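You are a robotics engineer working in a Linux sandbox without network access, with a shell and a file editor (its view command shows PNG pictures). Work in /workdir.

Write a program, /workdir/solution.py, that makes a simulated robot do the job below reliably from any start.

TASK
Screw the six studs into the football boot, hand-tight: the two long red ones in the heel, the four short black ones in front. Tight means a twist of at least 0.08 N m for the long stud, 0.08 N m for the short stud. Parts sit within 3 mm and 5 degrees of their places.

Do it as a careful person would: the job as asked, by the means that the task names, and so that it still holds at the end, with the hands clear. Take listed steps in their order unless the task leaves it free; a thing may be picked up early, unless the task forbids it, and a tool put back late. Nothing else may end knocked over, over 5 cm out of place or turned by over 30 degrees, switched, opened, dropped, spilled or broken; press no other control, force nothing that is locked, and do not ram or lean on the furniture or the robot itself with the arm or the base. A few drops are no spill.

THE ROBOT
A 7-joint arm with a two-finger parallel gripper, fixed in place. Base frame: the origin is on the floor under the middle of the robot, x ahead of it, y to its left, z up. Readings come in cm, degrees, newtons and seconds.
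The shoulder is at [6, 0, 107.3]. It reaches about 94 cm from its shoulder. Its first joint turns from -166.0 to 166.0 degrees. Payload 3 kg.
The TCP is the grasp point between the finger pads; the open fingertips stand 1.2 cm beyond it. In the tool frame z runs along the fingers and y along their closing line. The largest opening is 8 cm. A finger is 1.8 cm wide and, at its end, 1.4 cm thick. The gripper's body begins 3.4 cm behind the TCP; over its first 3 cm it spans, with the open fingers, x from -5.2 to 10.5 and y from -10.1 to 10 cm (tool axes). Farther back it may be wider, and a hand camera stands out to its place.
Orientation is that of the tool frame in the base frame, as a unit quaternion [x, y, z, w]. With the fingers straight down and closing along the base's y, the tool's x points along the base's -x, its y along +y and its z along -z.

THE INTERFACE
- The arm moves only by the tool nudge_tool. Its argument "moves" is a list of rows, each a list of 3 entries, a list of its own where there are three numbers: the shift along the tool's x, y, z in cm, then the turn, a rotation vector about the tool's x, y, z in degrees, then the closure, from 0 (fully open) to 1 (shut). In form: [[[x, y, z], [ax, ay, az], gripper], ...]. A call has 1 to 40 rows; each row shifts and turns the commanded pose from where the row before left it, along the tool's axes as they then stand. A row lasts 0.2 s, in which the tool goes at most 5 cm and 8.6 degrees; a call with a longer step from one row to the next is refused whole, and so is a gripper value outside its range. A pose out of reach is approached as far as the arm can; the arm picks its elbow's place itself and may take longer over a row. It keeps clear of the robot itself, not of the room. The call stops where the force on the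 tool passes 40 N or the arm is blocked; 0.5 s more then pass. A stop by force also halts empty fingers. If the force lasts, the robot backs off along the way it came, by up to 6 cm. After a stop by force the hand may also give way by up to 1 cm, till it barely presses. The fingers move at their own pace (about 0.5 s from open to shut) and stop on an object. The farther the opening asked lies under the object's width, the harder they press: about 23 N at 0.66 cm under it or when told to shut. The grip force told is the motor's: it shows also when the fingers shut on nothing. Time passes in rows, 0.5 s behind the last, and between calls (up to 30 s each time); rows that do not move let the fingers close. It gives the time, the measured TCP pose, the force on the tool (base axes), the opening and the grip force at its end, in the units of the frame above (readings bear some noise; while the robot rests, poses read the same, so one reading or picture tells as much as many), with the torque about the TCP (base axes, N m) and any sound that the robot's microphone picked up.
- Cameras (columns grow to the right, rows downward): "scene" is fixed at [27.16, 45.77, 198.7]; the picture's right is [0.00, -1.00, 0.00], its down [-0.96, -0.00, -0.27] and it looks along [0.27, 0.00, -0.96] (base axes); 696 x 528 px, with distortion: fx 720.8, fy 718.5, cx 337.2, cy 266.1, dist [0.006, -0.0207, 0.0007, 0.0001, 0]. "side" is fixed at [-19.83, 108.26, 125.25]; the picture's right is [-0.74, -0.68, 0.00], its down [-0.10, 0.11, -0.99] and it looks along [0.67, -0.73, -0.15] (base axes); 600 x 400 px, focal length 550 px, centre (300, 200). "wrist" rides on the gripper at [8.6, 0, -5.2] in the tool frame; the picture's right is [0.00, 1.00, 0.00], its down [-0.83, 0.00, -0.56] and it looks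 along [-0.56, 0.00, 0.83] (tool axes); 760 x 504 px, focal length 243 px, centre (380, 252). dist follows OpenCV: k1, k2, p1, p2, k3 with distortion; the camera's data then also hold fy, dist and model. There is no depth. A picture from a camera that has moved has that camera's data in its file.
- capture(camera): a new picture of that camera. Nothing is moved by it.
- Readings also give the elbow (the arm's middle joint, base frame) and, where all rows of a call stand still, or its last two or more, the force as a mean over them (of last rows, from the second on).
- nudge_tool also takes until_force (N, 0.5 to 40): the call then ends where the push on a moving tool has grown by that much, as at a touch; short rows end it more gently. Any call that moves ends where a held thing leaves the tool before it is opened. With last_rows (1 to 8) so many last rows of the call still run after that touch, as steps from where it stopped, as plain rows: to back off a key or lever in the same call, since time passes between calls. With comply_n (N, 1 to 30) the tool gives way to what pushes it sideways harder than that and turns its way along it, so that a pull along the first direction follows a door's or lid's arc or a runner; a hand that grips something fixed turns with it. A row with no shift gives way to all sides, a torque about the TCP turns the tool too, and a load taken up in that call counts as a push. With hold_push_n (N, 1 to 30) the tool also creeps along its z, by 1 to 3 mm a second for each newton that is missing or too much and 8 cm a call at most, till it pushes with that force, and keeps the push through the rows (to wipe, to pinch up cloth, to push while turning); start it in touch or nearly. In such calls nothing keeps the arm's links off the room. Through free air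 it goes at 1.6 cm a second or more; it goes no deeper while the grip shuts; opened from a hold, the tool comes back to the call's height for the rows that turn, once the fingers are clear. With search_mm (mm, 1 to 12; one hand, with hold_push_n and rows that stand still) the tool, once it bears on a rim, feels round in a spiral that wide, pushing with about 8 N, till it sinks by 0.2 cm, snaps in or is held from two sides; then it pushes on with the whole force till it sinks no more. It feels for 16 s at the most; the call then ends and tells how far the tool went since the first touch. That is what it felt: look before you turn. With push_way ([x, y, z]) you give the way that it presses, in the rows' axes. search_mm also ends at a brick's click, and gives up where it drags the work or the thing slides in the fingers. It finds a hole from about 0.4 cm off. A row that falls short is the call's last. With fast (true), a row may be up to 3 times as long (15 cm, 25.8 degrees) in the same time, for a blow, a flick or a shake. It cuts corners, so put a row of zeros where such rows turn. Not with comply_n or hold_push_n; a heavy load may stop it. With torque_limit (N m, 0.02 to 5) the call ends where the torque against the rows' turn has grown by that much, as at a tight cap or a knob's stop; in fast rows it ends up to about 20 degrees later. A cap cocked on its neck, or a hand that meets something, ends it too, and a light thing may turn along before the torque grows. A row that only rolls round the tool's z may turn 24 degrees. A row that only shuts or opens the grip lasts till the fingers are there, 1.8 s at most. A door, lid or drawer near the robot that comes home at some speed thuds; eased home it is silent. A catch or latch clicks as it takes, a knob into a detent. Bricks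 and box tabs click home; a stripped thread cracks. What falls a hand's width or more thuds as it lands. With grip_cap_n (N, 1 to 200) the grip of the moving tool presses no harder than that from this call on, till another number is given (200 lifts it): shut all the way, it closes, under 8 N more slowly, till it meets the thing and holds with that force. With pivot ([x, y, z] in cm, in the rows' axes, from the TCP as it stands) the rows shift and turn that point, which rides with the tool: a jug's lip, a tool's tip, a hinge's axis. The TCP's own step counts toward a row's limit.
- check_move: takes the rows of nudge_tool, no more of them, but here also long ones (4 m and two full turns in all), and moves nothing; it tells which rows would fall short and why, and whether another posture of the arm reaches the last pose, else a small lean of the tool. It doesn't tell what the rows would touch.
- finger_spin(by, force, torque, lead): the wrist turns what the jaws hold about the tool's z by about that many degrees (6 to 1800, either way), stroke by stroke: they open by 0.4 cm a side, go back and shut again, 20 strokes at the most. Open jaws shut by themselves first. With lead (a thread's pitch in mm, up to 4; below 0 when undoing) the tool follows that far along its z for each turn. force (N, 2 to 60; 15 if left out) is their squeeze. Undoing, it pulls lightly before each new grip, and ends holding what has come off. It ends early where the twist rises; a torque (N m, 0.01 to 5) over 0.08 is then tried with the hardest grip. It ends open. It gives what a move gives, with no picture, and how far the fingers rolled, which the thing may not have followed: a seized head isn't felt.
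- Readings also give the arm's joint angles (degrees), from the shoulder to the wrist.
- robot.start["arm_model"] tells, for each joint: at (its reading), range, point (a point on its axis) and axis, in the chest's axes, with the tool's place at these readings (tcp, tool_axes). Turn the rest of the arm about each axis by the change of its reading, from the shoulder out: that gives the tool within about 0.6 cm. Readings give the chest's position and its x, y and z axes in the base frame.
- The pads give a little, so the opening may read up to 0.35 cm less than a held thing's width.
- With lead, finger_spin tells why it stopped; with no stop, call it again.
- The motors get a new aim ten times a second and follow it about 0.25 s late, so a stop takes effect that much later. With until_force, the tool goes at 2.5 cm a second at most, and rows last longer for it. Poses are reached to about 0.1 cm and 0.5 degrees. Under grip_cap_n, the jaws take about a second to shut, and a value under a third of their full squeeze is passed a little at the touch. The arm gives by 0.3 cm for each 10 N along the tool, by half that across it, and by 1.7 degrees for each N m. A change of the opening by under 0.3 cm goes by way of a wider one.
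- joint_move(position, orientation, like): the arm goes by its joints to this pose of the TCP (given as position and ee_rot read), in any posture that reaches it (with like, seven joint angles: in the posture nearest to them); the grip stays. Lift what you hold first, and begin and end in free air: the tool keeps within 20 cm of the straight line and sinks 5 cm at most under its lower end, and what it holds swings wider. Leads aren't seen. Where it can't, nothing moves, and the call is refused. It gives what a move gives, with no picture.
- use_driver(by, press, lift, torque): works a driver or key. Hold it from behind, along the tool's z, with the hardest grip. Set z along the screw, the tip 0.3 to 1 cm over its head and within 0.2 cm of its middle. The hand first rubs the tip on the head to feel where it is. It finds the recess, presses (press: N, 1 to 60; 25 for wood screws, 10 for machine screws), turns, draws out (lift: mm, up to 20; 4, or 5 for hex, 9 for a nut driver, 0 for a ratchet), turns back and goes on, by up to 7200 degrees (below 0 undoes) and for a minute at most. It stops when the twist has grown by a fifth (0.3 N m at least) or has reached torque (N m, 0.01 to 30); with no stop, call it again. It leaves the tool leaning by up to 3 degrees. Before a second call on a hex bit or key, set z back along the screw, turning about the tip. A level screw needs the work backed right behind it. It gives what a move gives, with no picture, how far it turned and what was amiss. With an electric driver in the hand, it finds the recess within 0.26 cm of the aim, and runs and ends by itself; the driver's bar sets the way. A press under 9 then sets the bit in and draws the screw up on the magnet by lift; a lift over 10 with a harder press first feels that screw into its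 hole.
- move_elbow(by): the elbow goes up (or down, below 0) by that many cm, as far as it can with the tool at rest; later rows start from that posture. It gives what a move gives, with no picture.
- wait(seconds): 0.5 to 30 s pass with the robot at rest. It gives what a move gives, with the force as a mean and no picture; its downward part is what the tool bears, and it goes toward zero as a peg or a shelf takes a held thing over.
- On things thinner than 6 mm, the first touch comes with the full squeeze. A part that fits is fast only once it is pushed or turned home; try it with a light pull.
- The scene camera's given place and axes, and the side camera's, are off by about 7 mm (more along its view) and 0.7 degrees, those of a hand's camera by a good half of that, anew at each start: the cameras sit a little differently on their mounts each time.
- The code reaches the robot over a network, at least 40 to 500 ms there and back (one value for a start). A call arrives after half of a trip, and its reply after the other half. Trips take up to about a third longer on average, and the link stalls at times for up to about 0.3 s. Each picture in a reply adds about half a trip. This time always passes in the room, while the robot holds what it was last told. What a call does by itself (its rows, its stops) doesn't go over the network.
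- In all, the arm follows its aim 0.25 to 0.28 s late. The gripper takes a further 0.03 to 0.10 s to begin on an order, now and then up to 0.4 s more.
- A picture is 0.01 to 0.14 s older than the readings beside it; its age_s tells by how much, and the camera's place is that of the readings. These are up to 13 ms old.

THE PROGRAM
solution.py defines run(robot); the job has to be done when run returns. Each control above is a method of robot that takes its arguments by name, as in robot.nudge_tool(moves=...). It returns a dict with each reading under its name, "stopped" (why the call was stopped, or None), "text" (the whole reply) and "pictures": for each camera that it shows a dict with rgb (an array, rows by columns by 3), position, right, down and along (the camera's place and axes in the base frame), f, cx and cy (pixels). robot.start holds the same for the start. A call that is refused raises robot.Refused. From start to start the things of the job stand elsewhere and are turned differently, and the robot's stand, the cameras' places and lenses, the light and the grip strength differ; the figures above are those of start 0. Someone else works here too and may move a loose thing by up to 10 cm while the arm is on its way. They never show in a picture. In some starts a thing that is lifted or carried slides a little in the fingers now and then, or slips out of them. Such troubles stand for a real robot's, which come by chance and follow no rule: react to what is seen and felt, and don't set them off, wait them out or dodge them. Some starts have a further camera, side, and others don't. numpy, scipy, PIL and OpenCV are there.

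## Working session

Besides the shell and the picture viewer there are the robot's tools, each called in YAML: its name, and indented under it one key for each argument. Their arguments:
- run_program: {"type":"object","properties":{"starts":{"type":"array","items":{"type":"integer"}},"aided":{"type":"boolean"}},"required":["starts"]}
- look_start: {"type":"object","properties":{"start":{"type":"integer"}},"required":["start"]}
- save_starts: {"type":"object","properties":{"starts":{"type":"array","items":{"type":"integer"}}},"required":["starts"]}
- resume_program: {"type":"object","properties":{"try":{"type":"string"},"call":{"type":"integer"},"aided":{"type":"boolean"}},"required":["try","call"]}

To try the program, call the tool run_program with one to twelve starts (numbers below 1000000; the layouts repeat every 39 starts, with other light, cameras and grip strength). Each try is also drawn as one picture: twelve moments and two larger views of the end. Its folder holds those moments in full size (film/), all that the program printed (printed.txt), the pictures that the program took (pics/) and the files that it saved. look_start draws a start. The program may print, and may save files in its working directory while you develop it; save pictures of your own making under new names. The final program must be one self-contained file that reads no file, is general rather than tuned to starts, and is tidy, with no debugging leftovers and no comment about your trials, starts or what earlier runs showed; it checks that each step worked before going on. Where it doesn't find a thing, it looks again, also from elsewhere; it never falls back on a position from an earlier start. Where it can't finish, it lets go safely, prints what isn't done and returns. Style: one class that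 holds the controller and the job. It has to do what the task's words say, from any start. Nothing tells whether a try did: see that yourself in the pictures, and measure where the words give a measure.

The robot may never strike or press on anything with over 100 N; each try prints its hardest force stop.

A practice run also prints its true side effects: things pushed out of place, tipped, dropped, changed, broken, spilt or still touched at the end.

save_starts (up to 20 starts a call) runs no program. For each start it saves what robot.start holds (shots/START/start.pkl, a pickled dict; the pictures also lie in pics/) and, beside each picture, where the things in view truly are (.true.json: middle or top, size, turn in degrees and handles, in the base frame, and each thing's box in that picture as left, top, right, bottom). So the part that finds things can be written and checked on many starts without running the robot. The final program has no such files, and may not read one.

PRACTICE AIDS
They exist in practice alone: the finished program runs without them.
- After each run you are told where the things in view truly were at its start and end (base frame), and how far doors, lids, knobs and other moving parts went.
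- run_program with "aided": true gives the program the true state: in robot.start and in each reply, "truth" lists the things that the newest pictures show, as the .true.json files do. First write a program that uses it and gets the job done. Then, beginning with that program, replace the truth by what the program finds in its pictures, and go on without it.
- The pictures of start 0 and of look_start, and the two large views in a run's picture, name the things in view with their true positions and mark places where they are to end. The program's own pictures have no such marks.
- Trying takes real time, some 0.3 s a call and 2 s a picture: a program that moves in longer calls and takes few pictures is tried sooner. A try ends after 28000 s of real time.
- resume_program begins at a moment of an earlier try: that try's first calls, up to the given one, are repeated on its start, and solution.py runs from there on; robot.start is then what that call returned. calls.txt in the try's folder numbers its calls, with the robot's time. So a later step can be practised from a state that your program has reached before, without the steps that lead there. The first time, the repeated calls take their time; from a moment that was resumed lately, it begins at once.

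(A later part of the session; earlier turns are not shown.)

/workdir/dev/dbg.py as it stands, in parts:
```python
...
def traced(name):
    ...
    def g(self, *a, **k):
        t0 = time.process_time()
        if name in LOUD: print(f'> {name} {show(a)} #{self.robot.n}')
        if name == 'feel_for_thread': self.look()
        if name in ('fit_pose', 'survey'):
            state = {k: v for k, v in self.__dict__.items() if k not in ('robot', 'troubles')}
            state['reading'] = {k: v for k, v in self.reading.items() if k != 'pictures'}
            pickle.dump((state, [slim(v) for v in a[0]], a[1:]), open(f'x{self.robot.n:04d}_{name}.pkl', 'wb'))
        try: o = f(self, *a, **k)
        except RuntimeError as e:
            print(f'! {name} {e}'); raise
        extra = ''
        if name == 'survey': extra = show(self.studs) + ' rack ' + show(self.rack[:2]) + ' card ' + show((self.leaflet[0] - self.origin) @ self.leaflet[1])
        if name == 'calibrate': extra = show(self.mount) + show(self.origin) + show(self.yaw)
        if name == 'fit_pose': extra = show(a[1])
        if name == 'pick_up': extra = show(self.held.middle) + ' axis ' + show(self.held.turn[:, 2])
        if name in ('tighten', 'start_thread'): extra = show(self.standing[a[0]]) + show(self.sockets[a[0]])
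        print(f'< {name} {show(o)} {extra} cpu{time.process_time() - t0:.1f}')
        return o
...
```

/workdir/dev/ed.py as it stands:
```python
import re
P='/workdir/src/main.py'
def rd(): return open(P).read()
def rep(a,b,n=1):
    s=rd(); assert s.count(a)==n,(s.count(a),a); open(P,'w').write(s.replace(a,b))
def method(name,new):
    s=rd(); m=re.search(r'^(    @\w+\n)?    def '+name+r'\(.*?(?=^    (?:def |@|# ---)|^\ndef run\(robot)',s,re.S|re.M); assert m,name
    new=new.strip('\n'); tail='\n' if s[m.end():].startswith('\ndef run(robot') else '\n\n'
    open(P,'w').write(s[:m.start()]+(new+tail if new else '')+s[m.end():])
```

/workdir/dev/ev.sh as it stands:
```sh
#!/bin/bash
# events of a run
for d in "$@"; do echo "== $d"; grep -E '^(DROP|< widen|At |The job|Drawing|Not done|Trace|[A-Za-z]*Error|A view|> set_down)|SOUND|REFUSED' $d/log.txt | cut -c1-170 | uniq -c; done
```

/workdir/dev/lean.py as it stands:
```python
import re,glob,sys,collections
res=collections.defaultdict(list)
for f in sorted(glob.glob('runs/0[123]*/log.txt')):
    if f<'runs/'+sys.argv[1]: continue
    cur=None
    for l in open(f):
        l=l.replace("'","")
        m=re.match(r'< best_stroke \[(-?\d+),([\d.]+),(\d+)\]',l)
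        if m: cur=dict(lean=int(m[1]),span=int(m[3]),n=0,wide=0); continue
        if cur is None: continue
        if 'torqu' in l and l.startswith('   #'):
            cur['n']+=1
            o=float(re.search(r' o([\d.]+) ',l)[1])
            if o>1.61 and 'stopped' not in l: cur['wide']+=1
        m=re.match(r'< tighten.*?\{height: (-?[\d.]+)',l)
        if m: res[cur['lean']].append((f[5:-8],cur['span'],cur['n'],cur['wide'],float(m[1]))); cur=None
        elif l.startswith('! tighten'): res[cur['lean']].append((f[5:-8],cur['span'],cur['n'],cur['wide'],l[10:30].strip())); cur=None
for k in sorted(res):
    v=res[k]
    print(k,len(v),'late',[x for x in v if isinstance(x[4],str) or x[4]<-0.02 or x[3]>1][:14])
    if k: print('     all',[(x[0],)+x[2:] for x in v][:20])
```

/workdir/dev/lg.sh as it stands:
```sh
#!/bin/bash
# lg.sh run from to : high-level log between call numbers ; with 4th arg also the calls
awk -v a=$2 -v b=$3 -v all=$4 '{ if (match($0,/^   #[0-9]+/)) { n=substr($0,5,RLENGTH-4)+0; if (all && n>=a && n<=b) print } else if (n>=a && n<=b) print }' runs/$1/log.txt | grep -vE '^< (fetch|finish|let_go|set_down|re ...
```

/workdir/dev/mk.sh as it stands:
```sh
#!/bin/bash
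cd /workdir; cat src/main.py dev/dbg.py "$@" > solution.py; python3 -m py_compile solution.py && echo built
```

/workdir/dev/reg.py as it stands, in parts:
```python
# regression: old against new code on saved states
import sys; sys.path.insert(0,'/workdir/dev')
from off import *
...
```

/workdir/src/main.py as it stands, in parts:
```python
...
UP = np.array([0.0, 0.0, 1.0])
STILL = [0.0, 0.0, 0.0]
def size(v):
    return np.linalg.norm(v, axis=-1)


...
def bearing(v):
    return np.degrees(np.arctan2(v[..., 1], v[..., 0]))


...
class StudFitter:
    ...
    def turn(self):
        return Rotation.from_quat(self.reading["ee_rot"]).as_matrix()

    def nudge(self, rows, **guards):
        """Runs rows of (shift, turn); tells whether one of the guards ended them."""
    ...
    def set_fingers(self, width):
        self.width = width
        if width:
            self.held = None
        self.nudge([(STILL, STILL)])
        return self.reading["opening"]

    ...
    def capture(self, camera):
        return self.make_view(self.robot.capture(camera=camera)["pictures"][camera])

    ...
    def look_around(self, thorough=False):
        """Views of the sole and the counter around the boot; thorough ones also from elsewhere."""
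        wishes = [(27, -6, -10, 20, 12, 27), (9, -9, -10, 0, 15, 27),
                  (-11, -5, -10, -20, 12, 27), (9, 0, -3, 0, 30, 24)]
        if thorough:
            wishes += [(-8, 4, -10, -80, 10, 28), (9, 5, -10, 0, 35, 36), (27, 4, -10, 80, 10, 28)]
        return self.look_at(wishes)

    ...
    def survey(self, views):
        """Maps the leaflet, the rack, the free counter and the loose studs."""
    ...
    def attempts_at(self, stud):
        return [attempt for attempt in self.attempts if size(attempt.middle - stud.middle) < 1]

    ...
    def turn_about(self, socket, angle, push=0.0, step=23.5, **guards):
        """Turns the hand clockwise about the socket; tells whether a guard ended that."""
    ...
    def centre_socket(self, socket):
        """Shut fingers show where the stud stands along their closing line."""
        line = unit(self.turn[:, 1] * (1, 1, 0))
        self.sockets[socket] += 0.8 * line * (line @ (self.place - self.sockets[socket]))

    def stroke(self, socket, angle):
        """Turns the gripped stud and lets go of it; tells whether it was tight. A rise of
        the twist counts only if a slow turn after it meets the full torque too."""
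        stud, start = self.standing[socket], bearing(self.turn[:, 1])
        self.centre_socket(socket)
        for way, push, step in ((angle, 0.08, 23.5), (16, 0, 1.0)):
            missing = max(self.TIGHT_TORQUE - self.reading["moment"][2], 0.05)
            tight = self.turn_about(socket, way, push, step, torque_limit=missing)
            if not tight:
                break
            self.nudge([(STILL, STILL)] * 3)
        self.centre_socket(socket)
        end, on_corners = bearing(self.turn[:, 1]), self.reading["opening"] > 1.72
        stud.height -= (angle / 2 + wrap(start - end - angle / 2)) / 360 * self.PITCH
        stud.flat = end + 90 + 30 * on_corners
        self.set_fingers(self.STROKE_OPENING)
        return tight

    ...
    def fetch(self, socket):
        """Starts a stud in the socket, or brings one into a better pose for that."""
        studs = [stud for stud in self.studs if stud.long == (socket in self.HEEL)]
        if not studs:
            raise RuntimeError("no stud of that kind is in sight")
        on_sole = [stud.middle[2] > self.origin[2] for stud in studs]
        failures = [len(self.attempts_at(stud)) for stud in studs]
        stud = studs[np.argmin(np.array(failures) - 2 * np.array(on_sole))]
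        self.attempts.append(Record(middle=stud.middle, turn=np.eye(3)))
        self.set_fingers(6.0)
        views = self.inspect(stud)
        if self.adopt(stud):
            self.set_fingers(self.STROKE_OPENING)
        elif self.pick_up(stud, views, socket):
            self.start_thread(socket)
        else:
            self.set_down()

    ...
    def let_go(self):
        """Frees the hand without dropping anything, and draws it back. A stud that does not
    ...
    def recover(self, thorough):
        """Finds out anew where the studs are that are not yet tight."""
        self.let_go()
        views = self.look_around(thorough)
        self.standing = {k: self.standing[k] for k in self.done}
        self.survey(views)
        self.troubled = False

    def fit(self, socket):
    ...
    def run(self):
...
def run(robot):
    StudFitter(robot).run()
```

```bash
cd /workdir; for r in 035_start228 035_start224 013_start29; do echo == $r; grep -B6 '^< tighten' runs/$r/log.txt | grep -E 'torqu|nudge r3 ' | sed -E "s/'//g; s/nudge //; s/, /,/g; s/stopped in row/@/; s/: the.*//; s/p\[[^]]*\] //; s/q3.*q7 -?[0-9]+//" | cut -c1-120; done
```

```text
== 035_start228
   #134 t305 r15 {torqu: 0.19} y-150 l-17.2 F[-0.4,2.1,0.2] M-0.04 o1.58  @ 12
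   #135 t306 r3  y-150 l-17.2 F[-0.6,-0.2,0.4] M-0.02 o1.56   
   #136 t307 r17 {torqu: 0.18} y-150 l-17.2 F[0.0,0.7,0.3] M0.0 o1.56  @ 3
   #137 t309 r3  y-150 l-17.2 F[1.0,1.0,0.0] M0.04 o1.56   
   #304 t632 r8 {torqu: 0.14} y-102 l-23.9 F[-0.9,-0.3,0.0] M0.09 o1.57  @ 2
   #305 t634 r3  y-102 l-23.9 F[-0.8,0.3,0.4] M0.09 o1.57   
   #306 t635 r17 {torqu: 0.07} y-102 l-23.9 F[-0.6,0.1,0.2] M0.04 o1.57  @ 2
   #307 t636 r3  y-102 l-23.8 F[-1.1,1.4,-0.8] M0.06 o1.57   
   #367 t768 r12 {torqu: 0.16} y-104 l0.0 F[-0.5,1.2,-0.6] M0.15 o1.6  @ 9
   #368 t770 r3  y-104 l0.1 F[-1.3,0.5,-0.5] M0.19 o1.59   
   #369 t771 r18 {torqu: 0.05} y-104 l0.1 F[0.6,0.8,0.0] M0.05 o1.59  @ 3
   #370 t773 r3  y-104 l0.1 F[0.4,0.4,0.1] M0.07 o1.59   
   #521 t1103 r15 {torqu: 0.14} y-136 l-10.1 F[0.1,0.6,0.2] M-0.06 o1.58  @ 9
   #522 t1104 r3  y-136 l-10.1 F[0.1,-0.3,0.7] M-0.04 o1.58   
   #523 t1108 r17 {torqu: 0.2} y-142 l-10.2 F[-0.2,0.5,-0.4] M-0.05 o1.58  @ 8
   #524 t1109 r3  y-142 l-10.2 F[0.0,0.4,-0.6] M-0.07 o1.58   
   #621 t1327 r12 {torqu: 0.17} y-121 l-0.1 F[-1.7,1.6,0.2] M0.12 o1.61  @ 9
   #622 t1329 r3  y-121 l-0.1 F[-0.9,0.1,0.4] M0.08 o1.6   
   #623 t1330 r18 {torqu: 0.08} y-121 l-0.2 F[-0.1,0.4,0.0] M0.07 o1.6  @ 3
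   #624 t1332 r3  y-121 l-0.2 F[0.1,0.6,-0.1] M0.07 o1.6   
   #686 t1468 r12 {torqu: 0.16} y-105 l0.5 F[1.3,-0.8,0.1] M0.1 o1.64  @ 9
   #687 t1470 r3  y-105 l0.4 F[0.9,0.4,-0.2] M0.1 o1.61   
   #688 t1471 r18 {torqu: 0.06} y-105 l0.4 F[-0.4,-0.2,0.2] M0.07 o1.61  @ 3
   #689 t1473 r3  y-105 l0.4 F[-0.2,-0.1,0.0] M0.05 o1.61   
== 035_start224
   #80 t163 r12 {torqu: 0.19} y-145 l-0.1 F[0.5,-0.8,1.1] M0.08 o1.59  @ 9
   #81 t165 r3  y-145 l-0.2 F[1.0,-1.2,1.7] M0.22 o1.58   
   #82 t166 r18 {torqu: 0.05} y-145 l-0.2 F[0.4,-0.9,0.1] M0.07 o1.59  @ 4
   #83 t168 r3  y-145 l-0.2 F[0.5,0.0,0.4] M0.12 o1.59   
   #146 t302 r12 {torqu: 0.17} y151 l0.2 F[-0.9,0.3,0.8] M0.19 o1.61  @ 12
   #147 t304 r3  y151 l0.1 F[-1.1,0.7,-0.7] M0.23 o1.6   
   #148 t305 r18 {torqu: 0.05} y151 l0.3 F[0.4,0.2,-0.7] M0.06 o1.6  @ 3
   #149 t307 r3  y151 l0.1 F[-0.5,-0.2,-0.5] M0.08 o1.6   
   #223 t453 r12 {torqu: 0.15} y-58 l-0.3 F[1.0,-0.7,0.0] M0.12 o1.6  @ 5
   #224 t454 r3  y-58 l-0.3 F[2.0,-2.2,-0.1] M0.27 o1.6   
   #225 t456 r18 {torqu: 0.05} y-58 l-0.3 F[-0.2,-0.5,-0.4] M0.08 o1.6  @ 3
   #226 t457 r3  y-58 l-0.3 F[-0.3,-0.3,0.5] M0.16 o1.6   
   #722 t1553 r12 {torqu: 0.16} y-177 l-0.5 F[0.1,1.2,-0.4] M0.11 o1.61  @ 10
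   #723 t1554 r3  y-177 l-0.5 F[-0.4,-0.5,-0.2] M0.22 o1.62   
   #724 t1556 r18 {torqu: 0.05} y-177 l-0.3 F[-1.0,-0.7,0.0] M0.14 o1.62  @ 4
   #725 t1557 r3  y-177 l-0.3 F[-1.1,-1.3,-0.5] M0.13 o1.62   
   #1103 t2384 r15 {torqu: 0.13} y159 l-31.0 F[-0.2,-0.7,-0.2] M0.1 o1.67  @ 12
   #1104 t2386 r3  y159 l-31.0 F[-1.5,1.2,0.8] M0.07 o1.69   
   #1105 t2387 r17 {torqu: 0.09} y159 l-31.0 F[0.4,0.0,0.1] M0.11 o1.67  @ 2
   #1106 t2388 r3  y159 l-31.0 F[0.3,-0.1,-0.5] M0.1 o1.67   
   #1125 t2421 r13 {torqu: 0.12} y-123 l-24.1 F[-4.0,-1.2,1.2] M0.04 o1.58  @ 2
   #1126 t2423 r3  y-123 l-24.1 F[-2.4,-0.2,0.1] M0.06 o1.58   
   #1127 t2424 r17 {torqu: 0.1} y-124 l-24.1 F[-0.7,-1.1,0.3] M-0.02 o1.58  @ 3
   #1128 t2426 r3  y-124 l-24.1 F[-0.7,-0.2,-0.4] M-0.01 o1.58   
== 013_start29
   #73 t130 r12 {torqu: 0.15} y-145 l-0.0 F[1.2,-0.7,0.5] M0.12 o1.71  @ 9
   #74 t132 r3  y-145 l-0.0 F[-0.3,0.7,0.2] M-0.03 o1.67   
   #75 t134 r18 {torqu: 0.19} y-147 l-0.0 F[-0.4,-0.1,0.2] M0.03 o1.67  @ 5
   #76 t135 r3  y-147 l-0.0 F[-0.6,-0.2,0.6] M0.02 o1.67   
   #133 t252 r12 {torqu: 0.14} y157 l-0.2 F[2.2,1.2,-0.6] M0.0 o1.62  @ 12
   #134 t253 r3  y157 l-0.1 F[0.0,0.2,0.1] M0.11 o1.58   
   #135 t254 r18 {torqu: 0.05} y157 l-0.2 F[1.3,0.5,0.0] M-0.02 o1.58  @ 4
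   #136 t255 r3  y157 l-0.2 F[0.1,-0.5,0.2] M0.12 o1.58   
   #191 t370 r12 {torqu: 0.13} y-160 l0.2 F[0.2,0.5,-0.3] M0.05 o1.6  @ 9
   #192 t371 r3  y-160 l0.2 F[-1.3,0.1,0.6] M0.05 o1.57   
   #193 t372 r18 {torqu: 0.11} y-161 l0.2 F[-0.5,0.3,0.0] M-0.15 o1.57  @ 4
   #194 t374 r3  y-161 l0.2 F[-0.2,0.4,0.0] M-0.07 o1.57   
   #322 t641 r19 {torqu: 0.18} y-107 l-24.2 F[-0.1,-0.6,1.3] M0.0 o1.7  @ 4
   #323 t642 r3  y-106 l-24.3 F[0.7,0.6,-1.3] M0.06 o1.69   
   #324 t644 r17 {torqu: 0.1} y-108 l-24.4 F[0.7,-0.6,-0.1] M0.03 o1.73  @ 3
   #325 t645 r3  y-108 l-24.3 F[-0.3,0.2,0.5] M0.03 o1.73   
   #388 t762 r12 {torqu: 0.16} y-69 l-0.3 F[-2.7,-0.1,1.1] M0.03 o1.62  @ 5
   #389 t764 r3  y-69 l-0.3 F[-0.3,-0.7,-0.4] M0.28 o1.62   
   #390 t765 r18 {torqu: 0.05} y-69 l-0.3 F[0.2,-0.6,-0.7] M0.05 o1.62  @ 3
   #391 t766 r3  y-69 l-0.3 F[-0.3,1.1,0.1] M0.06 o1.62   
   #509 t1014 r15 {torqu: 0.14} y160 l-31.3 F[0.7,0.9,-0.4] M-0.05 o1.76  @ 12
   #510 t1015 r3  y160 l-31.3 F[-0.7,1.6,0.3] M-0.03 o1.76   
   #511 t1017 r17 {torqu: 0.19} y158 l-31.2 F[0.3,-0.1,0.1] M-0.06 o1.76  @ 4
   #512 t1018 r3  y158 l-31.3 F[0.4,-0.4,-0.1] M0.04 o1.76   
```

```bash
cd /workdir; W=190 dev/lg.sh 035_start224 602 622 1
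```

```text
   #602 t1283 r6 {until: 15.0} p[69.18,23.58,95.92] y-144 l-14.9 F[-0.6,0.3,-0.1] M0.0 o1.7 q3 4 q7 -20  
< pick_up True [0.21,-0.0,1.21] axis [-0.26,0.0,-0.97]
> start_thread [3] #602
   #603 t1286 r10  p[78.54,31.89,104.85] y-90 l-15.0 F[-0.2,-0.8,0.0] M0.0 o1.7 q3 15 q7 -69  
   #604 t1287 r1  p[78.73,31.87,104.58] y-90 l-15.0 F[-3.5,-0.1,7.4] M-0.03 o1.69 q3 15 q7 -68  
   #605 t1288 r1  p[78.72,31.89,104.55] y-90 l-14.7 F[-0.8,-1.4,12.1] M-0.08 o1.63 q3 15 q7 -68  
   #606 t1289 r1  p[78.71,31.85,104.5] y-90 l-15.3 F[-3.2,-0.9,17.4] M-0.1 o1.62 q3 15 q7 -68  
   #607 t1291 r21 {until: 3.0} p[78.79,31.83,104.46] y-90 l-14.9 F[-1.2,-1.5,2.7] M0.01 o1.57 q3 15 q7 -68 @ 4: F
   #609 t1294 r9 {until: 3.5} p[78.56,31.84,104.59] y-90 l-15.0 F[-0.1,-0.1,0.6] M-0.02 o1.57 q3 15 q7 -68  
   #610 t1295 r1  p[78.67,31.87,104.57] y-90 l-15.0 F[0.1,0.4,0.2] M0.0 o1.57 q3 15 q7 -68  
< caught False 
   #611 t1296 r1 {until: 3.0} p[78.63,31.98,104.47] y-90 l-15.0 F[0.9,0.3,0.2] M-0.01 o1.57 q3 15 q7 -68  
   #612 t1299 r20 {until: 3.0} p[78.98,31.81,104.47] y-90 l-15.0 F[-0.2,0.7,0.8] M0.0 o1.56 q3 15 q7 -68 @ 11: F
   #613 t1301 r9 {until: 3.5} p[78.85,31.89,104.58] y-90 l-15.0 F[0.9,0.3,-0.7] M-0.02 o1.56 q3 15 q7 -68  
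   #614 t1302 r1  p[78.9,31.78,104.48] y-90 l-15.0 F[-0.9,-0.5,0.7] M0.01 o1.56 q3 15 q7 -68  
< caught False 
   #615 t1304 r6 {until: 3.0} p[78.36,31.62,104.48] y-90 l-15.0 F[-0.1,-0.1,-0.6] M-0.02 o1.56 q3 15 q7 -68  
   #616 t1310 r25 {until: 3.0} p[78.22,32.09,104.58] y-90 l-15.0 F[1.0,0.0,-0.3] M-0.02 o1.56 q3 15 q7 -68  
   #617 t1311 r1 {until: 3.0} p[78.11,32.14,104.64] y-90 l-15.0 F[0.5,-0.4,-1.2] M0.01 o1.56 q3 15 q7 -68  
   #618 t1317 r25 {until: 3.0} p[79.37,31.85,104.56] y-90 l-15.0 F[-0.3,-0.5,0.5] M0.02 o1.56 q3 15 q7 -68  
   #619 t1319 r4  p[79.28,31.97,106.03] y-90 l-15.0 F[-0.2,-0.1,0.2] M0.0 o1.56 q3 15 q7 -68  
   #620 t1322 r8  p[78.41,32.03,104.56] y-99 l-8.2 F[0.2,-0.2,-1.0] M0.0 o1.56 q3 12 q7 -56 @ 8: the force on the tool passed its limit at 40 N (the readings are from after the stop); the c 
! start_thread @ 8: the force on the tool passed its limit at 40 N (the readings are from after the stop); the commanded pose is now the measured one
At the far middle socket: @ 8: the force on the tool passed its limit at 40 N (the readings are from after the stop); the commanded pose is now the measured one
> recover [] #620
> let_go [] #620
   #621 t1324 r7 {until: 8.0} p[78.42,31.96,106.46] y-100 l-8.2 F[0.0,-0.3,0.2] M0.02 o1.55 q3 12 q7 -56  
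> set_down [] #621
< plan_set_down [[52.03,47.68,92.18],[[0.16,-0.98,0.06],[-0.92,-0.17,-0.35],[0.36,0.0,-0.] 
   #622 t1330 r16  p[51.93,47.91,94.07] y-80 l20.9 F[0.7,-0.2,0.5] M-0.01 o1.55 q3 13 q7 -38  
```

```bash
cd /workdir; W=170 dev/lg.sh 035_start228 0 1200 | grep -vE 'caught|plan_set_down|plan_grip|^> tighten|^> start_t|^> pick' | head -70
```

```text
< calibrate True [-0.18,0.37,0.35,-0.13,0.16,-0.13][28.91,77.54,100.79]-44.73
< survey [<L [38.81,48.03,90.91] s1.03>,<S [24.16,65.64,92.41] s0.98>,<S [31.12,58.74,92.41] s0.98>,<S [27.71,62.12,92.41] s0.97>,<S [11.94,77.46,90.91] s0.94>,<L [20.75,
< fit_pose <L [38.81,48.18,90.87] tilt94 az74 hex-1>
< pick_up False [-0.47,-0.0,0.67] axis [-0.9,0.0,-0.44]
> set_down [] #34
< fit_pose <L [46.18,49.93,91.25] tilt34 az104 hex13>
< pick_up True [0.25,0.0,0.99] axis [-0.33,-0.0,-0.94]
< start_thread {height: 0.51,flat: 180.13}[27.37,75.96,100.79]
< best_stroke [-17,330.0,150] 
< tighten {height: 0.05,flat: 209.51}[27.37,75.97,100.79]
< height_seen 0.0 
The near heel stud is in and tight.
< fit_pose <L [20.63,69.34,92.44] tilt0 az0 hex-15>
< pick_up True [-0.41,-0.0,0.94] axis [0.5,0.0,-0.86]
< start_thread {height: 0.53,flat: 20.03}[30.56,79.13,100.79]
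< best_stroke [-24,300.0,100] 
< tighten {height: 0.05,flat: 257.71}[30.6,79.16,100.79]
< height_seen 0.0 
The far heel stud is in and tight.
< fit_pose <S [24.16,65.78,92.27] tilt0 az0 hex-17>
< pick_up True [0.02,0.0,1.02] axis [0.0,0.0,-1.0]
< start_thread {height: 0.5,flat: 260.35}[35.72,66.72,100.79]
< best_stroke [0,80.0,290] 
< tighten {height: 0.05,flat: 256.03}[35.75,66.81,100.79]
< height_seen -0.05 
The near middle stud is in and tight.
< fit_pose <S [31.25,58.72,92.19] tilt0 az0 hex-13>
< pick_up True [0.15,0.0,1.14] axis [-0.26,0.0,-0.97]
! start_thread the stud slipped out of the fingers
At the far middle socket: the stud slipped out of the fingers
> recover [] #386
> let_go [] #386
< survey [<S [12.09,77.32,91.41] s0.98>,<S [27.57,62.26,92.41] s0.97>,<S [38.57,69.1,101.79] s0.82>] rack [[25.87,63.95,91.61],-45.73] card 9.8
< fit_pose <S [38.53,69.23,101.82] tilt34 az92 hex17>
< pick_up False [0.28,0.0,0.57] axis [-0.76,0.0,-0.65]
> set_down [] #409
< fit_pose <S [42.45,47.19,91.04] tilt33 az95 hex-27>
< pick_up True [0.16,0.0,1.18] axis [-0.21,-0.0,-0.98]
< start_thread {height: 0.51,flat: 169.82}[39.84,70.9,100.79]
< best_stroke [-10,320.0,150] 
< tighten {height: 0.06,flat: 217.71}[39.84,70.89,100.79]
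< height_seen -0.17 
The far middle stud is in and tight.
< fit_pose <S [12.14,77.49,90.87] tilt105 az-34 hex30>
< pick_up False [0.06,-0.0,0.86] axis [1.0,0.0,-0.05]
> set_down [] #539
< fit_pose <S [41.82,50.23,90.94] tilt105 az-34 hex14>
< pick_up False [-0.09,-0.0,0.79] axis [0.98,0.0,-0.22]
> set_down [] #559
< fit_pose <S [42.77,46.9,91.03] tilt33 az-12 hex2>
< pick_up True [-0.11,0.0,1.14] axis [0.14,0.0,-0.99]
< start_thread {height: 0.5,flat: 249.97}[39.71,62.6,100.79]
< best_stroke [0,70.0,290] 
< tighten {height: 0.05,flat: 238.82}[39.74,62.66,100.79]
< height_seen -0.03 
The near toe stud is in and tight.
< fit_pose <S [27.72,62.29,92.21] tilt9 az-121 hex-13>
< pick_up True [0.02,-0.0,1.01] axis [-0.01,0.0,-1.0]
< start_thread {height: 0.5,flat: 249.64}[43.57,66.52,100.79]
< best_stroke [0,70.0,290] 
< tighten {height: 0.05,flat: 255.3}[43.56,66.48,100.79]
< height_seen -0.02 
The far toe stud is in and tight.
All six studs are in and tight.
```

```bash
cd /workdir; python3 - <<'E'
import sys; sys.path.insert(0,'/workdir/dev')
from ed import *
rep('''        """Turns the gripped stud and lets go of it; tells whether it was tight. A rise of
        the twist counts only if a slow turn after it meets the full torque too."""
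        stud, start = self.standing[socket], bearing(self.turn[:, 1])
        self.centre_socket(socket)
        for way, push, step in ((angle, 0.08, 23.5), (16, 0, 1.0)):
''','''        """Turns the gripped stud and lets go of it; tells whether it was tight. Close to the
        sole it turns slowly, so that the pads do not ride over the hexagon's corners unfelt.
        A rise of the twist counts only if a slower turn after it meets the full torque too."""
        stud, start = self.standing[socket], bearing(self.turn[:, 1])
        pace = 23.5 if stud.height > 0.09 + angle / 360 * self.PITCH else angle / 38
        self.centre_socket(socket)
        for way, push, step in ((angle, 0.08, pace), (16, 0, 1.0)):
''')
rep('''        """Starts a stud in the socket, or brings one into a better pose for that."""
''','''        """Starts a stud in the socket, or brings one into a better pose for that. A stud that
        is in the socket's way comes first, next those on the sole and those not yet tried."""
''')
rep('''        on_sole = [stud.middle[2] > self.origin[2] for stud in studs]
        failures = [len(self.attempts_at(stud)) for stud in studs]
        stud = studs[np.argmin(np.array(failures) - 2 * np.array(on_sole))]
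''','''        stud = min(studs, key=lambda stud: (
            size(stud.middle - self.sockets[socket]) > 2.1,
            len(self.attempts_at(stud)) - 2 * (stud.middle[2] > self.origin[2])))
''')
rep('''        """Finds out anew where the studs are that are not yet tight."""
        self.let_go()
        views = self.look_around(thorough)
        self.standing = {k: self.standing[k] for k in self.done}
        self.survey(views)
        self.troubled = False
''','''        """Finds out anew where the studs are. Those that are begun but not tight count as
        loose at their sockets until they have been inspected."""
        self.let_go()
        self.survey(self.look_around(thorough))
        for socket in set(self.standing) - self.done:
            self.studs.append(Record(middle=self.sockets[socket] + UP, long=socket in self.HEEL))
            del self.standing[socket]
        self.troubled = False
''')
E
dev/mk.sh; awk 'length>100' src/main.py
```

```text
built
```

run_program:
  starts: [224,29,228,263]

```text
start 224: the program ran to its end; ended at 1154 s after 540 calls; force stops 0; side effects: none; picture: runs/038_start224/film.png
truly, at the start (base frame, cm): long stud middle [65.6, 26.7, 92.3], turned -41.0 degrees; long stud middle [80.8, 13.7, 92.3], turned -41.0 degrees; short stud middle [59.6, 44.0, 91.0], turned 15.0 degrees; short stud middle [69.4, 23.5, 92.0], turned -41.0 degrees; short stud middle [73.2, 20.2, 92.0], turned -41.0 degrees; short stud middle [77.0, 17.0, 92.0], turned -41.0 degrees
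truly, at the end (base frame, cm): long stud middle [69.5, 40.3, 101.5], turned 100.0 degrees; long stud middle [66.3, 37.1, 101.5], turned -141.0 degrees; short stud middle [82.4, 27.6, 101.2], turned 129.0 degrees; short stud middle [78.7, 32.0, 101.2], turned 15.0 degrees; short stud middle [74.6, 27.9, 101.2], turned -100.0 degrees; short stud middle [78.6, 23.8, 101.2], turned -10.0 degrees; stud block middle [71.3, 21.8, 90.8], turned -41.0 degrees; leaflet middle [68.9, 63.9, 103.3], turned -30.0 degrees; soap dispenser pump middle [105.9, 44.9, 105.8], slid to -0.0 (shut 0.0, open 1.3)
truly, parts that move: soap dispenser pump slides from 0 (shut) to 13 (open) mm: -0 at the start, -0 to -0 on the way, -0 at the end; right shoe cupboard door turns from 0 (shut) to 108 (open) degrees: 0 at the start, 0 to 0 on the way, 0 at the end
done [0, 1, 2, 3, 4, 5] calls 540 clock 1153.5

start 29: the program ran to its end; ended at 991 s after 482 calls; force stops 0; side effects: none; picture: runs/038_start29/film.png
truly, at the start (base frame, cm): long stud middle [65.6, 26.7, 92.3], turned -41.0 degrees; long stud middle [80.8, 13.7, 92.3], turned -41.0 degrees; short stud middle [59.6, 44.0, 91.0], turned 15.0 degrees; short stud middle [69.4, 23.5, 92.0], turned -41.0 degrees; short stud middle [73.2, 20.2, 92.0], turned -41.0 degrees; short stud middle [77.0, 17.0, 92.0], turned -41.0 degrees
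truly, at the end (base frame, cm): long stud middle [69.5, 40.3, 101.5], turned 129.0 degrees; long stud middle [66.3, 37.1, 101.5], turned 99.0 degrees; short stud middle [82.4, 27.6, 101.2], turned 132.0 degrees; short stud middle [74.6, 27.9, 101.2], turned 34.0 degrees; short stud middle [78.7, 32.0, 101.2], turned -107.0 degrees; short stud middle [78.6, 23.8, 101.2], turned -7.0 degrees; stud block middle [71.3, 21.8, 90.8], turned -41.0 degrees; leaflet middle [68.9, 63.9, 103.3], turned -30.0 degrees; soap dispenser pump middle [105.9, 44.9, 105.8], slid to -0.0 (shut 0.0, open 1.3)
truly, parts that move: soap dispenser pump slides from 0 (shut) to 13 (open) mm: -0 at the start, -0 to -0 on the way, -0 at the end; right shoe cupboard door turns from 0 (shut) to 108 (open) degrees: 0 at the start, 0 to 0 on the way, 0 at the end
done [0, 1, 2, 3, 4, 5] calls 482 clock 991.1

start 228: the program ran to its end; ended at 1750 s after 782 calls; force stops 0; side effects: none; picture: runs/038_start228/film.png
truly, at the start (base frame, cm): long stud middle [20.7, 69.4, 92.3], turned -45.0 degrees; long stud middle [38.8, 48.0, 90.9], turned -27.0 degrees; short stud middle [12.1, 77.6, 90.9], turned 55.0 degrees; short stud middle [24.3, 65.8, 92.0], turned -45.0 degrees; short stud middle [27.8, 62.3, 92.0], turned -45.0 degrees; short stud middle [31.3, 58.8, 92.0], turned -45.0 degrees
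truly, at the end (base frame, cm): long stud middle [30.6, 79.2, 101.5], turned 20.0 degrees; long stud middle [27.4, 76.0, 101.5], turned 107.0 degrees; short stud middle [43.6, 66.5, 101.2], turned -4.0 degrees; short stud middle [35.7, 66.8, 101.2], turned 141.0 degrees; short stud middle [39.7, 62.7, 101.2], turned 177.0 degrees; short stud middle [39.8, 70.9, 101.2], turned 20.0 degrees; stud block middle [26.0, 64.1, 90.8], turned -45.0 degrees; leaflet middle [39.0, 94.7, 103.3], turned -45.0 degrees; soap dispenser pump middle [67.0, 83.8, 105.8], slid to -0.0 (shut 0.0, open 1.3)
truly, parts that move: soap dispenser pump slides from 0 (shut) to 13 (open) mm: -0 at the start, -0 to -0 on the way, -0 at the end; right shoe cupboard door turns from 0 (shut) to 108 (open) degrees: 0 at the start, 0 to 0 on the way, 0 at the end
done [0, 1, 2, 3, 4, 5] calls 782 clock 1750.0

start 263: the program ran to its end; ended at 1268 s after 519 calls; force stops 0; side effects: none; picture: runs/038_start263/film.png
truly, at the start (base frame, cm): long stud middle [65.6, 26.7, 92.3], turned -41.0 degrees; long stud middle [80.8, 13.7, 92.3], turned -41.0 degrees; short stud middle [59.6, 44.0, 91.0], turned 15.0 degrees; short stud middle [69.4, 23.5, 92.0], turned -41.0 degrees; short stud middle [73.2, 20.2, 92.0], turned -41.0 degrees; short stud middle [77.0, 17.0, 92.0], turned -41.0 degrees
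truly, at the end (base frame, cm): long stud middle [69.5, 40.3, 101.5], turned 95.0 degrees; long stud middle [66.3, 37.1, 101.5], turned 100.0 degrees; short stud middle [82.4, 27.6, 101.2], turned -90.0 degrees; short stud middle [78.7, 32.0, 101.2], turned 33.0 degrees; short stud middle [74.6, 27.9, 101.2], turned -100.0 degrees; short stud middle [78.6, 23.8, 101.2], turned -120.0 degrees; stud block middle [71.3, 21.8, 90.8], turned -41.0 degrees; leaflet middle [68.9, 63.9, 103.3], turned -30.0 degrees; soap dispenser pump middle [105.9, 44.9, 105.8], slid to -0.0 (shut 0.0, open 1.3)
truly, parts that move: soap dispenser pump slides from 0 (shut) to 13 (open) mm: -0 at the start, -0 to -0 on the way, -0 at the end; right shoe cupboard door turns from 0 (shut) to 108 (open) degrees: 0 at the start, 0 to 0 on the way, 0 at the end
done [0, 1, 2, 3, 4, 5] calls 519 clock 1267.9
```

```bash
cd /workdir; dev/ev.sh runs/038*; python3 dev/lean.py 038; for r in 038_start224 038_start29 038_start263; do echo == $r; grep -B6 '^< tighten' runs/$r/log.txt | grep -E 'torqu' | sed -E "s/'//g; s/nudge //; s/, /,/g; s/stopped in row/@/; s/: the.*//; s/p\[[^]]*\] //; s/q3.*q7 -?[0-9]+//" | cut -c1-120; done
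```

```text
== runs/038_start224
== runs/038_start228
      1 > set_down [] #33
      1 > set_down [] #583
      1 > set_down [] #601
      1 > set_down [] #619
      1 > set_down [] #637
      1 > set_down [] #655
      1 > set_down [] #674
      1 At the far toe socket: the stud slipped out of the fingers
      1 > set_down [] #696
      1 At the far toe socket: the stud slipped out of the fingers
      1 A view is left out: there is no pose to look from
== runs/038_start263
      1 At the far toe socket: the stud slipped out of the fingers
      1 At the far toe socket: no stud of that kind is in sight
== runs/038_start29
-31 3 late []
     all [('038_start224', 17, 0, 0.02), ('038_start263', 16, 0, 0.05), ('038_start29', 16, 0, 0.05)]
-24 4 late []
     all [('038_start224', 15, 0, 0.05), ('038_start228', 31, 0, 0.05), ('038_start263', 15, 0, 0.05), ('038_start29', 16, 0, 0.05)]
-17 1 late []
     all [('038_start228', 15, 0, 0.05)]
-10 1 late []
     all [('038_start228', 15, 0, 0.05)]
0 15 late [('038_start29', 290, 8, 2, 0.05)]
== 038_start224
   #82 t174 r40 {torqu: 0.19} y-143 l-0.3 F[0.0,0.7,1.0] M-0.03 o1.57  @ 23
   #84 t177 r18 {torqu: 0.17} y-143 l-0.3 F[-1.3,-0.1,-0.7] M-0.04 o1.57  @ 4
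   #148 t318 r40 {torqu: 0.18} y158 l-0.2 F[0.0,-0.4,0.8] M-0.09 o1.59  @ 33
   #150 t321 r18 {torqu: 0.18} y158 l-0.2 F[0.0,-1.2,-0.1] M0.02 o1.59  @ 4
   #227 t476 r40 {torqu: 0.11} y-34 l0.0 F[-0.3,-0.5,0.2] M-0.12 o1.56  @ 4
   #229 t481 r18 {torqu: 0.25} y-41 l0.0 F[0.0,0.5,0.7] M0.04 o1.57  @ 12
   #343 t721 r39 {torqu: 0.18} y133 l-24.1 F[1.1,0.6,-0.5] M0.04 o1.52  @ 39
   #345 t724 r17 {torqu: 0.1} y133 l-24.0 F[-0.8,0.8,0.2] M-0.01 o1.52  @ 2
   #412 t867 r40 {torqu: 0.17} y-72 l-0.1 F[0.7,1.1,0.9] M0.02 o1.56  @ 10
   #414 t870 r18 {torqu: 0.08} y-72 l-0.2 F[-0.2,-0.2,-0.4] M0.01 o1.56  @ 3
   #533 t1144 r39 {torqu: 0.15} y-114 l-31.2 F[-0.2,-0.2,0.7] M0.03 o1.56  @ 3
   #535 t1146 r17 {torqu: 0.05} y-114 l-31.2 F[0.2,0.2,-0.2] M0.06 o1.56  @ 2
== 038_start29
   #69 t144 r40 {torqu: 0.14} y-135 l0.2 F[-0.4,0.0,1.1] M0.02 o1.58  @ 22
   #71 t148 r18 {torqu: 0.19} y-142 l0.3 F[0.0,-0.1,-0.5] M-0.05 o1.58  @ 11
   #132 t272 r40 {torqu: 0.17} y-172 l0.3 F[-0.7,0.1,-0.4] M-0.03 o1.59  @ 28
   #134 t275 r18 {torqu: 0.18} y-173 l0.3 F[0.0,-0.2,0.3] M0.0 o1.59  @ 4
   #194 t401 r40 {torqu: 0.17} y-147 l-0.1 F[0.5,0.0,0.4] M-0.11 o1.57  @ 23
   #196 t404 r18 {torqu: 0.17} y-148 l-0.0 F[-0.2,-0.3,0.1] M-0.02 o1.57  @ 4
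   #300 t620 r39 {torqu: 0.14} y-170 l-24.1 F[1.0,-0.2,-0.7] M-0.02 o1.58  @ 21
   #302 t622 r17 {torqu: 0.11} y-169 l-24.1 F[0.4,1.5,0.6] M-0.01 o1.58  @ 2
   #373 t756 r40 {torqu: 0.18} y-68 l-0.3 F[-0.2,-0.4,0.7] M-0.05 o1.54  @ 10
   #375 t758 r18 {torqu: 0.16} y-68 l-0.3 F[0.0,0.9,1.2] M0.01 o1.54  @ 4
   #475 t983 r39 {torqu: 0.13} y-110 l-31.3 F[-1.7,-0.3,0.9] M0.01 o1.59  @ 2
   #477 t985 r17 {torqu: 0.13} y-111 l-31.4 F[0.4,-0.3,-0.3] M-0.09 o1.57  @ 3
== 038_start263
   #76 t181 r40 {torqu: 0.17} y-141 l0.0 F[-0.2,-0.3,0.5] M-0.02 o1.6  @ 23
   #78 t184 r18 {torqu: 0.14} y-142 l0.1 F[1.0,0.7,-0.2] M0.04 o1.6  @ 4
   #134 t326 r40 {torqu: 0.13} y161 l-0.0 F[0.5,-0.8,0.2] M-0.13 o1.58  @ 33
   #136 t332 r18 {torqu: 0.23} y154 l-0.0 F[-1.2,-0.7,0.0] M-0.1 o1.58  @ 11
   #200 t490 r40 {torqu: 0.15} y-37 l0.2 F[-0.1,0.4,0.3] M-0.1 o1.56  @ 5
   #202 t495 r18 {torqu: 0.23} y-42 l0.2 F[-0.2,0.4,-0.6] M-0.12 o1.56  @ 8
   #298 t737 r39 {torqu: 0.13} y154 l-24.0 F[-0.5,2.5,-0.4] M-0.06 o1.56  @ 32
   #300 t742 r17 {torqu: 0.28} y150 l-24.1 F[0.1,0.2,-0.4] M-0.05 o1.56  @ 6
   #364 t895 r40 {torqu: 0.16} y-61 l0.1 F[0.9,0.5,0.7] M-0.01 o1.58  @ 9
   #366 t898 r18 {torqu: 0.11} y-62 l0.0 F[0.2,-0.4,-0.4] M0.01 o1.58  @ 3
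   #512 t1257 r39 {torqu: 0.15} y-152 l-31.2 F[0.1,0.4,1.6] M-0.13 o1.56  @ 14
   #514 t1260 r17 {torqu: 0.19} y-152 l-31.1 F[-0.4,0.4,0.7] M-0.04 o1.57  @ 3
```

```bash
cd /workdir; python3 - <<'E'
import json,glob
f=sorted(glob.glob('shots/*/pics/*wrist*.true.json'))[0]
print(open(f).read()[:700])
E
cat > dev/probe.py <<'E'

def DEV(F):
    plain = F.tighten
    def true_turn(socket):
        o = F.robot.r.capture(camera='wrist')
        t = o['truth']
        things = t if isinstance(t, list) else t.get('things', t)
        if isinstance(things, dict): things = [x for v in things.values() for x in (v if isinstance(v, list) else [v])]
        for x in things:
            if isinstance(x, dict) and 'stud' in str(x.get('name', x)) and 'middle' in x and size(np.array(x['middle']) - F.sockets[socket]) < 1.2:
                return {k: v for k, v in x.items() if 'turn' in k}
        return str(t)[:300]
    def tighten(socket):
        plain(socket)
        print('X', socket, 'after', true_turn(socket))
        F.set_fingers(0)
        for i in range(14):
            m = []
            for _ in range(4):
                F.nudge([(STILL, STILL)]); m.append(F.reading['moment'][2])
            print('X', socket, i, f'y{bearing(F.turn[:, 1]):.1f} M{np.mean(m):.3f}', F.reading['opening'], true_turn(socket))
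            if np.mean(m) > 0.24: break
            F.turn_about(socket, 1.3, 0, 0.7)
        F.set_fingers(F.STROKE_OPENING)
    F.tighten = tighten
    F.run()
E
dev/mk.sh dev/probe.py
```

```text
{"time_s": 0.0, "things": [{"name": "long stud", "centre": [55.3, 50.1, 92.3], "size": [2.0, 2.0, 2.4], "yaw": -96.0, "tilt": 0, "foot_top_z": [91.0, 93.5], "box": [423, 342, 431, 351]}, {"name": "long stud", "centre": [53.1, 19.9, 91.2], "size": [2.0, 2.0, 2.4], "yaw": -24.0, "tilt": 0, "foot_top_z": [90.0, 92.5], "box": [315, 333, 323, 342]}, {"name": "short stud", "centre": [55.9, 55.0, 92.0], "size": [2.0, 2.0, 2.0], "yaw": -96.0, "tilt": 0, "foot_top_z": [91.0, 93.0], "box": [441, 343, 448, 350]}, {"name": "short stud", "centre": [54.8, 45.1, 92.0], "size": [2.0, 2.0, 2.0], "yaw": -96.0, "tilt": 0, "foot_top_z": [91.0, 93.0], "box": [406, 340, 413, 348]}, {"name": "short stud", "centre"
built
```

```bash
cd /workdir; python3 - <<'E'
s=open('dev/probe.py').read()
a=s.index("        things = t if"); b=s.index("    def tighten(socket)")
s=s[:a]+'''        things = t if isinstance(t, list) else t['things']
        for x in things:
            if 'stud' in x['name'] and size(np.array(x['centre']) - F.sockets[socket]) < 1.2:
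                return x['yaw']
        return None
'''+s[b:]
open('dev/probe.py','w').write(s)
E
dev/mk.sh dev/probe.py
```

```text
built
```

run_program:
  starts: [224,1,2]
  aided: true

```text
start 224: the program ran to its end; ended at 35 s after 21 calls; force stops 0; side effects: none; picture: runs/039_start224/film.png
truly, at the start (base frame, cm): long stud middle [65.6, 26.7, 92.3], turned -41.0 degrees; long stud middle [80.8, 13.7, 92.3], turned -41.0 degrees; short stud middle [59.6, 44.0, 91.0], turned 15.0 degrees; short stud middle [69.4, 23.5, 92.0], turned -41.0 degrees; short stud middle [73.2, 20.2, 92.0], turned -41.0 degrees; short stud middle [77.0, 17.0, 92.0], turned -41.0 degrees
truly, at the end (base frame, cm): long stud middle [65.6, 26.7, 92.3], turned -41.0 degrees; long stud middle [80.8, 13.7, 92.3], turned -41.0 degrees; short stud middle [59.6, 44.0, 91.0], turned 15.0 degrees; short stud middle [69.4, 23.5, 92.0], turned -41.0 degrees; short stud middle [73.2, 20.2, 92.0], turned -41.0 degrees; short stud middle [77.0, 17.0, 92.0], turned -41.0 degrees; stud block middle [71.3, 21.8, 90.8], turned -41.0 degrees; leaflet middle [68.9, 63.9, 103.3], turned -30.0 degrees; soap dispenser pump middle [105.9, 44.9, 105.8], slid to -0.0 (shut 0.0, open 1.3); soap dispenser middle [106.8, 44.6, 96.8], turned -15.0 degrees
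truly, parts that move: soap dispenser pump slides from 0 (shut) to 13 (open) mm: -0 at the start, -0 to -0 on the way, -0 at the end
587, in DEV
    F.run()
    ~~~~~^^
  File "solution.py", line 1467, in run
    self.survey(self.measure_boot() + self.look_around())
    ~~~~~~~~~~~^^^^^^^^^^^^^^^^^^^^^^^^^^^^^^^^^^^^^^^^^^
  File "solution.py", line 1526, in g
    pickle.dump((state, [slim(v) for v in a[0]], a[1:]), open(f'x{self.robot.n:04d}_{name}.pkl', 'wb'))
    ~~~~~~~~~~~^^^^^^^^^^^^^^^^^^^^^^^^^^^^^^^^^^^^^^^^^^^^^^^^^^^^^^^^^^^^^^^^^^^^^^^^^^^^^^^^^^^^^^^^
AttributeError: Can't get local object 'DEV.<locals>.tighten'
done [] calls 21 clock 34.2

start 1: the program ran to its end; ended at 32 s after 21 calls; force stops 0; side effects: none; picture: runs/039_start1/film.png
truly, at the start (base frame, cm): long stud middle [54.9, 34.3, 92.3], turned -40.0 degrees; long stud middle [70.1, 21.4, 92.3], turned -40.0 degrees; short stud middle [52.3, 50.5, 91.0], turned 69.0 degrees; short stud middle [58.7, 31.1, 92.0], turned -40.0 degrees; short stud middle [62.5, 27.8, 92.0], turned -40.0 degrees; short stud middle [66.3, 24.6, 92.0], turned -40.0 degrees
truly, at the end (base frame, cm): long stud middle [54.9, 34.3, 92.3], turned -40.0 degrees; long stud middle [70.1, 21.4, 92.3], turned -40.0 degrees; short stud middle [52.3, 50.5, 91.0], turned 69.0 degrees; short stud middle [58.7, 31.1, 92.0], turned -40.0 degrees; short stud middle [62.5, 27.8, 92.0], turned -40.0 degrees; short stud middle [66.3, 24.6, 92.0], turned -40.0 degrees; stud block middle [60.6, 29.5, 90.8], turned -40.0 degrees; leaflet middle [72.0, 68.2, 103.3], turned -32.0 degrees; soap dispenser pump middle [98.8, 52.0, 105.8], slid to -0.0 (shut 0.0, open 1.3); soap dispenser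 middle [99.8, 51.7, 96.8], turned -15.0 degrees
truly, parts that move: soap dispenser pump slides from 0 (shut) to 13 (open) mm: -0 at the start, -0 to -0 on the way, -0 at the end
587, in DEV
    F.run()
    ~~~~~^^
  File "solution.py", line 1467, in run
    self.survey(self.measure_boot() + self.look_around())
    ~~~~~~~~~~~^^^^^^^^^^^^^^^^^^^^^^^^^^^^^^^^^^^^^^^^^^
  File "solution.py", line 1526, in g
    pickle.dump((state, [slim(v) for v in a[0]], a[1:]), open(f'x{self.robot.n:04d}_{name}.pkl', 'wb'))
    ~~~~~~~~~~~^^^^^^^^^^^^^^^^^^^^^^^^^^^^^^^^^^^^^^^^^^^^^^^^^^^^^^^^^^^^^^^^^^^^^^^^^^^^^^^^^^^^^^^^
AttributeError: Can't get local object 'DEV.<locals>.tighten'
done [] calls 21 clock 31.4

start 2: the program ran to its end; ended at 31 s after 21 calls; force stops 0; side effects: none; picture: runs/039_start2/film.png
truly, at the start (base frame, cm): long stud middle [33.2, 45.7, 92.3], turned -6.0 degrees; long stud middle [53.2, 43.7, 92.3], turned -6.0 degrees; short stud middle [15.8, 55.3, 91.0], turned 79.0 degrees; short stud middle [38.2, 45.2, 92.0], turned -6.0 degrees; short stud middle [43.2, 44.7, 92.0], turned -6.0 degrees; short stud middle [48.2, 44.2, 92.0], turned -6.0 degrees; stud block middle [40.7, 44.9, 90.8], turned -6.0 degrees; leaflet middle [23.5, 77.8, 103.3], turned 13.0 degrees
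truly, at the end (base frame, cm): long stud middle [33.2, 45.7, 92.3], turned -6.0 degrees; long stud middle [53.2, 43.7, 92.3], turned -6.0 degrees; short stud middle [15.8, 55.3, 91.0], turned 79.0 degrees; short stud middle [38.2, 45.2, 92.0], turned -6.0 degrees; short stud middle [43.2, 44.7, 92.0], turned -6.0 degrees; short stud middle [48.2, 44.2, 92.0], turned -6.0 degrees; stud block middle [40.7, 44.9, 90.8], turned -6.0 degrees; leaflet middle [23.5, 77.8, 103.3], turned 13.0 degrees; soap dispenser pump middle [53.2, 86.6, 105.8], slid to -0.0 (shut 0.0, open 1.3); soap dispenser middle [54.0, 87.1, 96.8], turned 30.0 degrees
truly, parts that move: soap dispenser pump slides from 0 (shut) to 13 (open) mm: -0 at the start, -0 to -0 on the way, -0 at the end
587, in DEV
    F.run()
    ~~~~~^^
  File "solution.py", line 1467, in run
    self.survey(self.measure_boot() + self.look_around())
    ~~~~~~~~~~~^^^^^^^^^^^^^^^^^^^^^^^^^^^^^^^^^^^^^^^^^^
  File "solution.py", line 1526, in g
    pickle.dump((state, [slim(v) for v in a[0]], a[1:]), open(f'x{self.robot.n:04d}_{name}.pkl', 'wb'))
    ~~~~~~~~~~~^^^^^^^^^^^^^^^^^^^^^^^^^^^^^^^^^^^^^^^^^^^^^^^^^^^^^^^^^^^^^^^^^^^^^^^^^^^^^^^^^^^^^^^^
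AttributeError: Can't get local object 'DEV.<locals>.tighten'
done [] calls 21 clock 31.1
```

```bash
cd /workdir; sed -i "s/if k not in ('robot', 'troubles')}/if k not in ('robot', 'troubles') and not callable(v)}/" dev/dbg.py; dev/mk.sh dev/probe.py
```

```text
built
```

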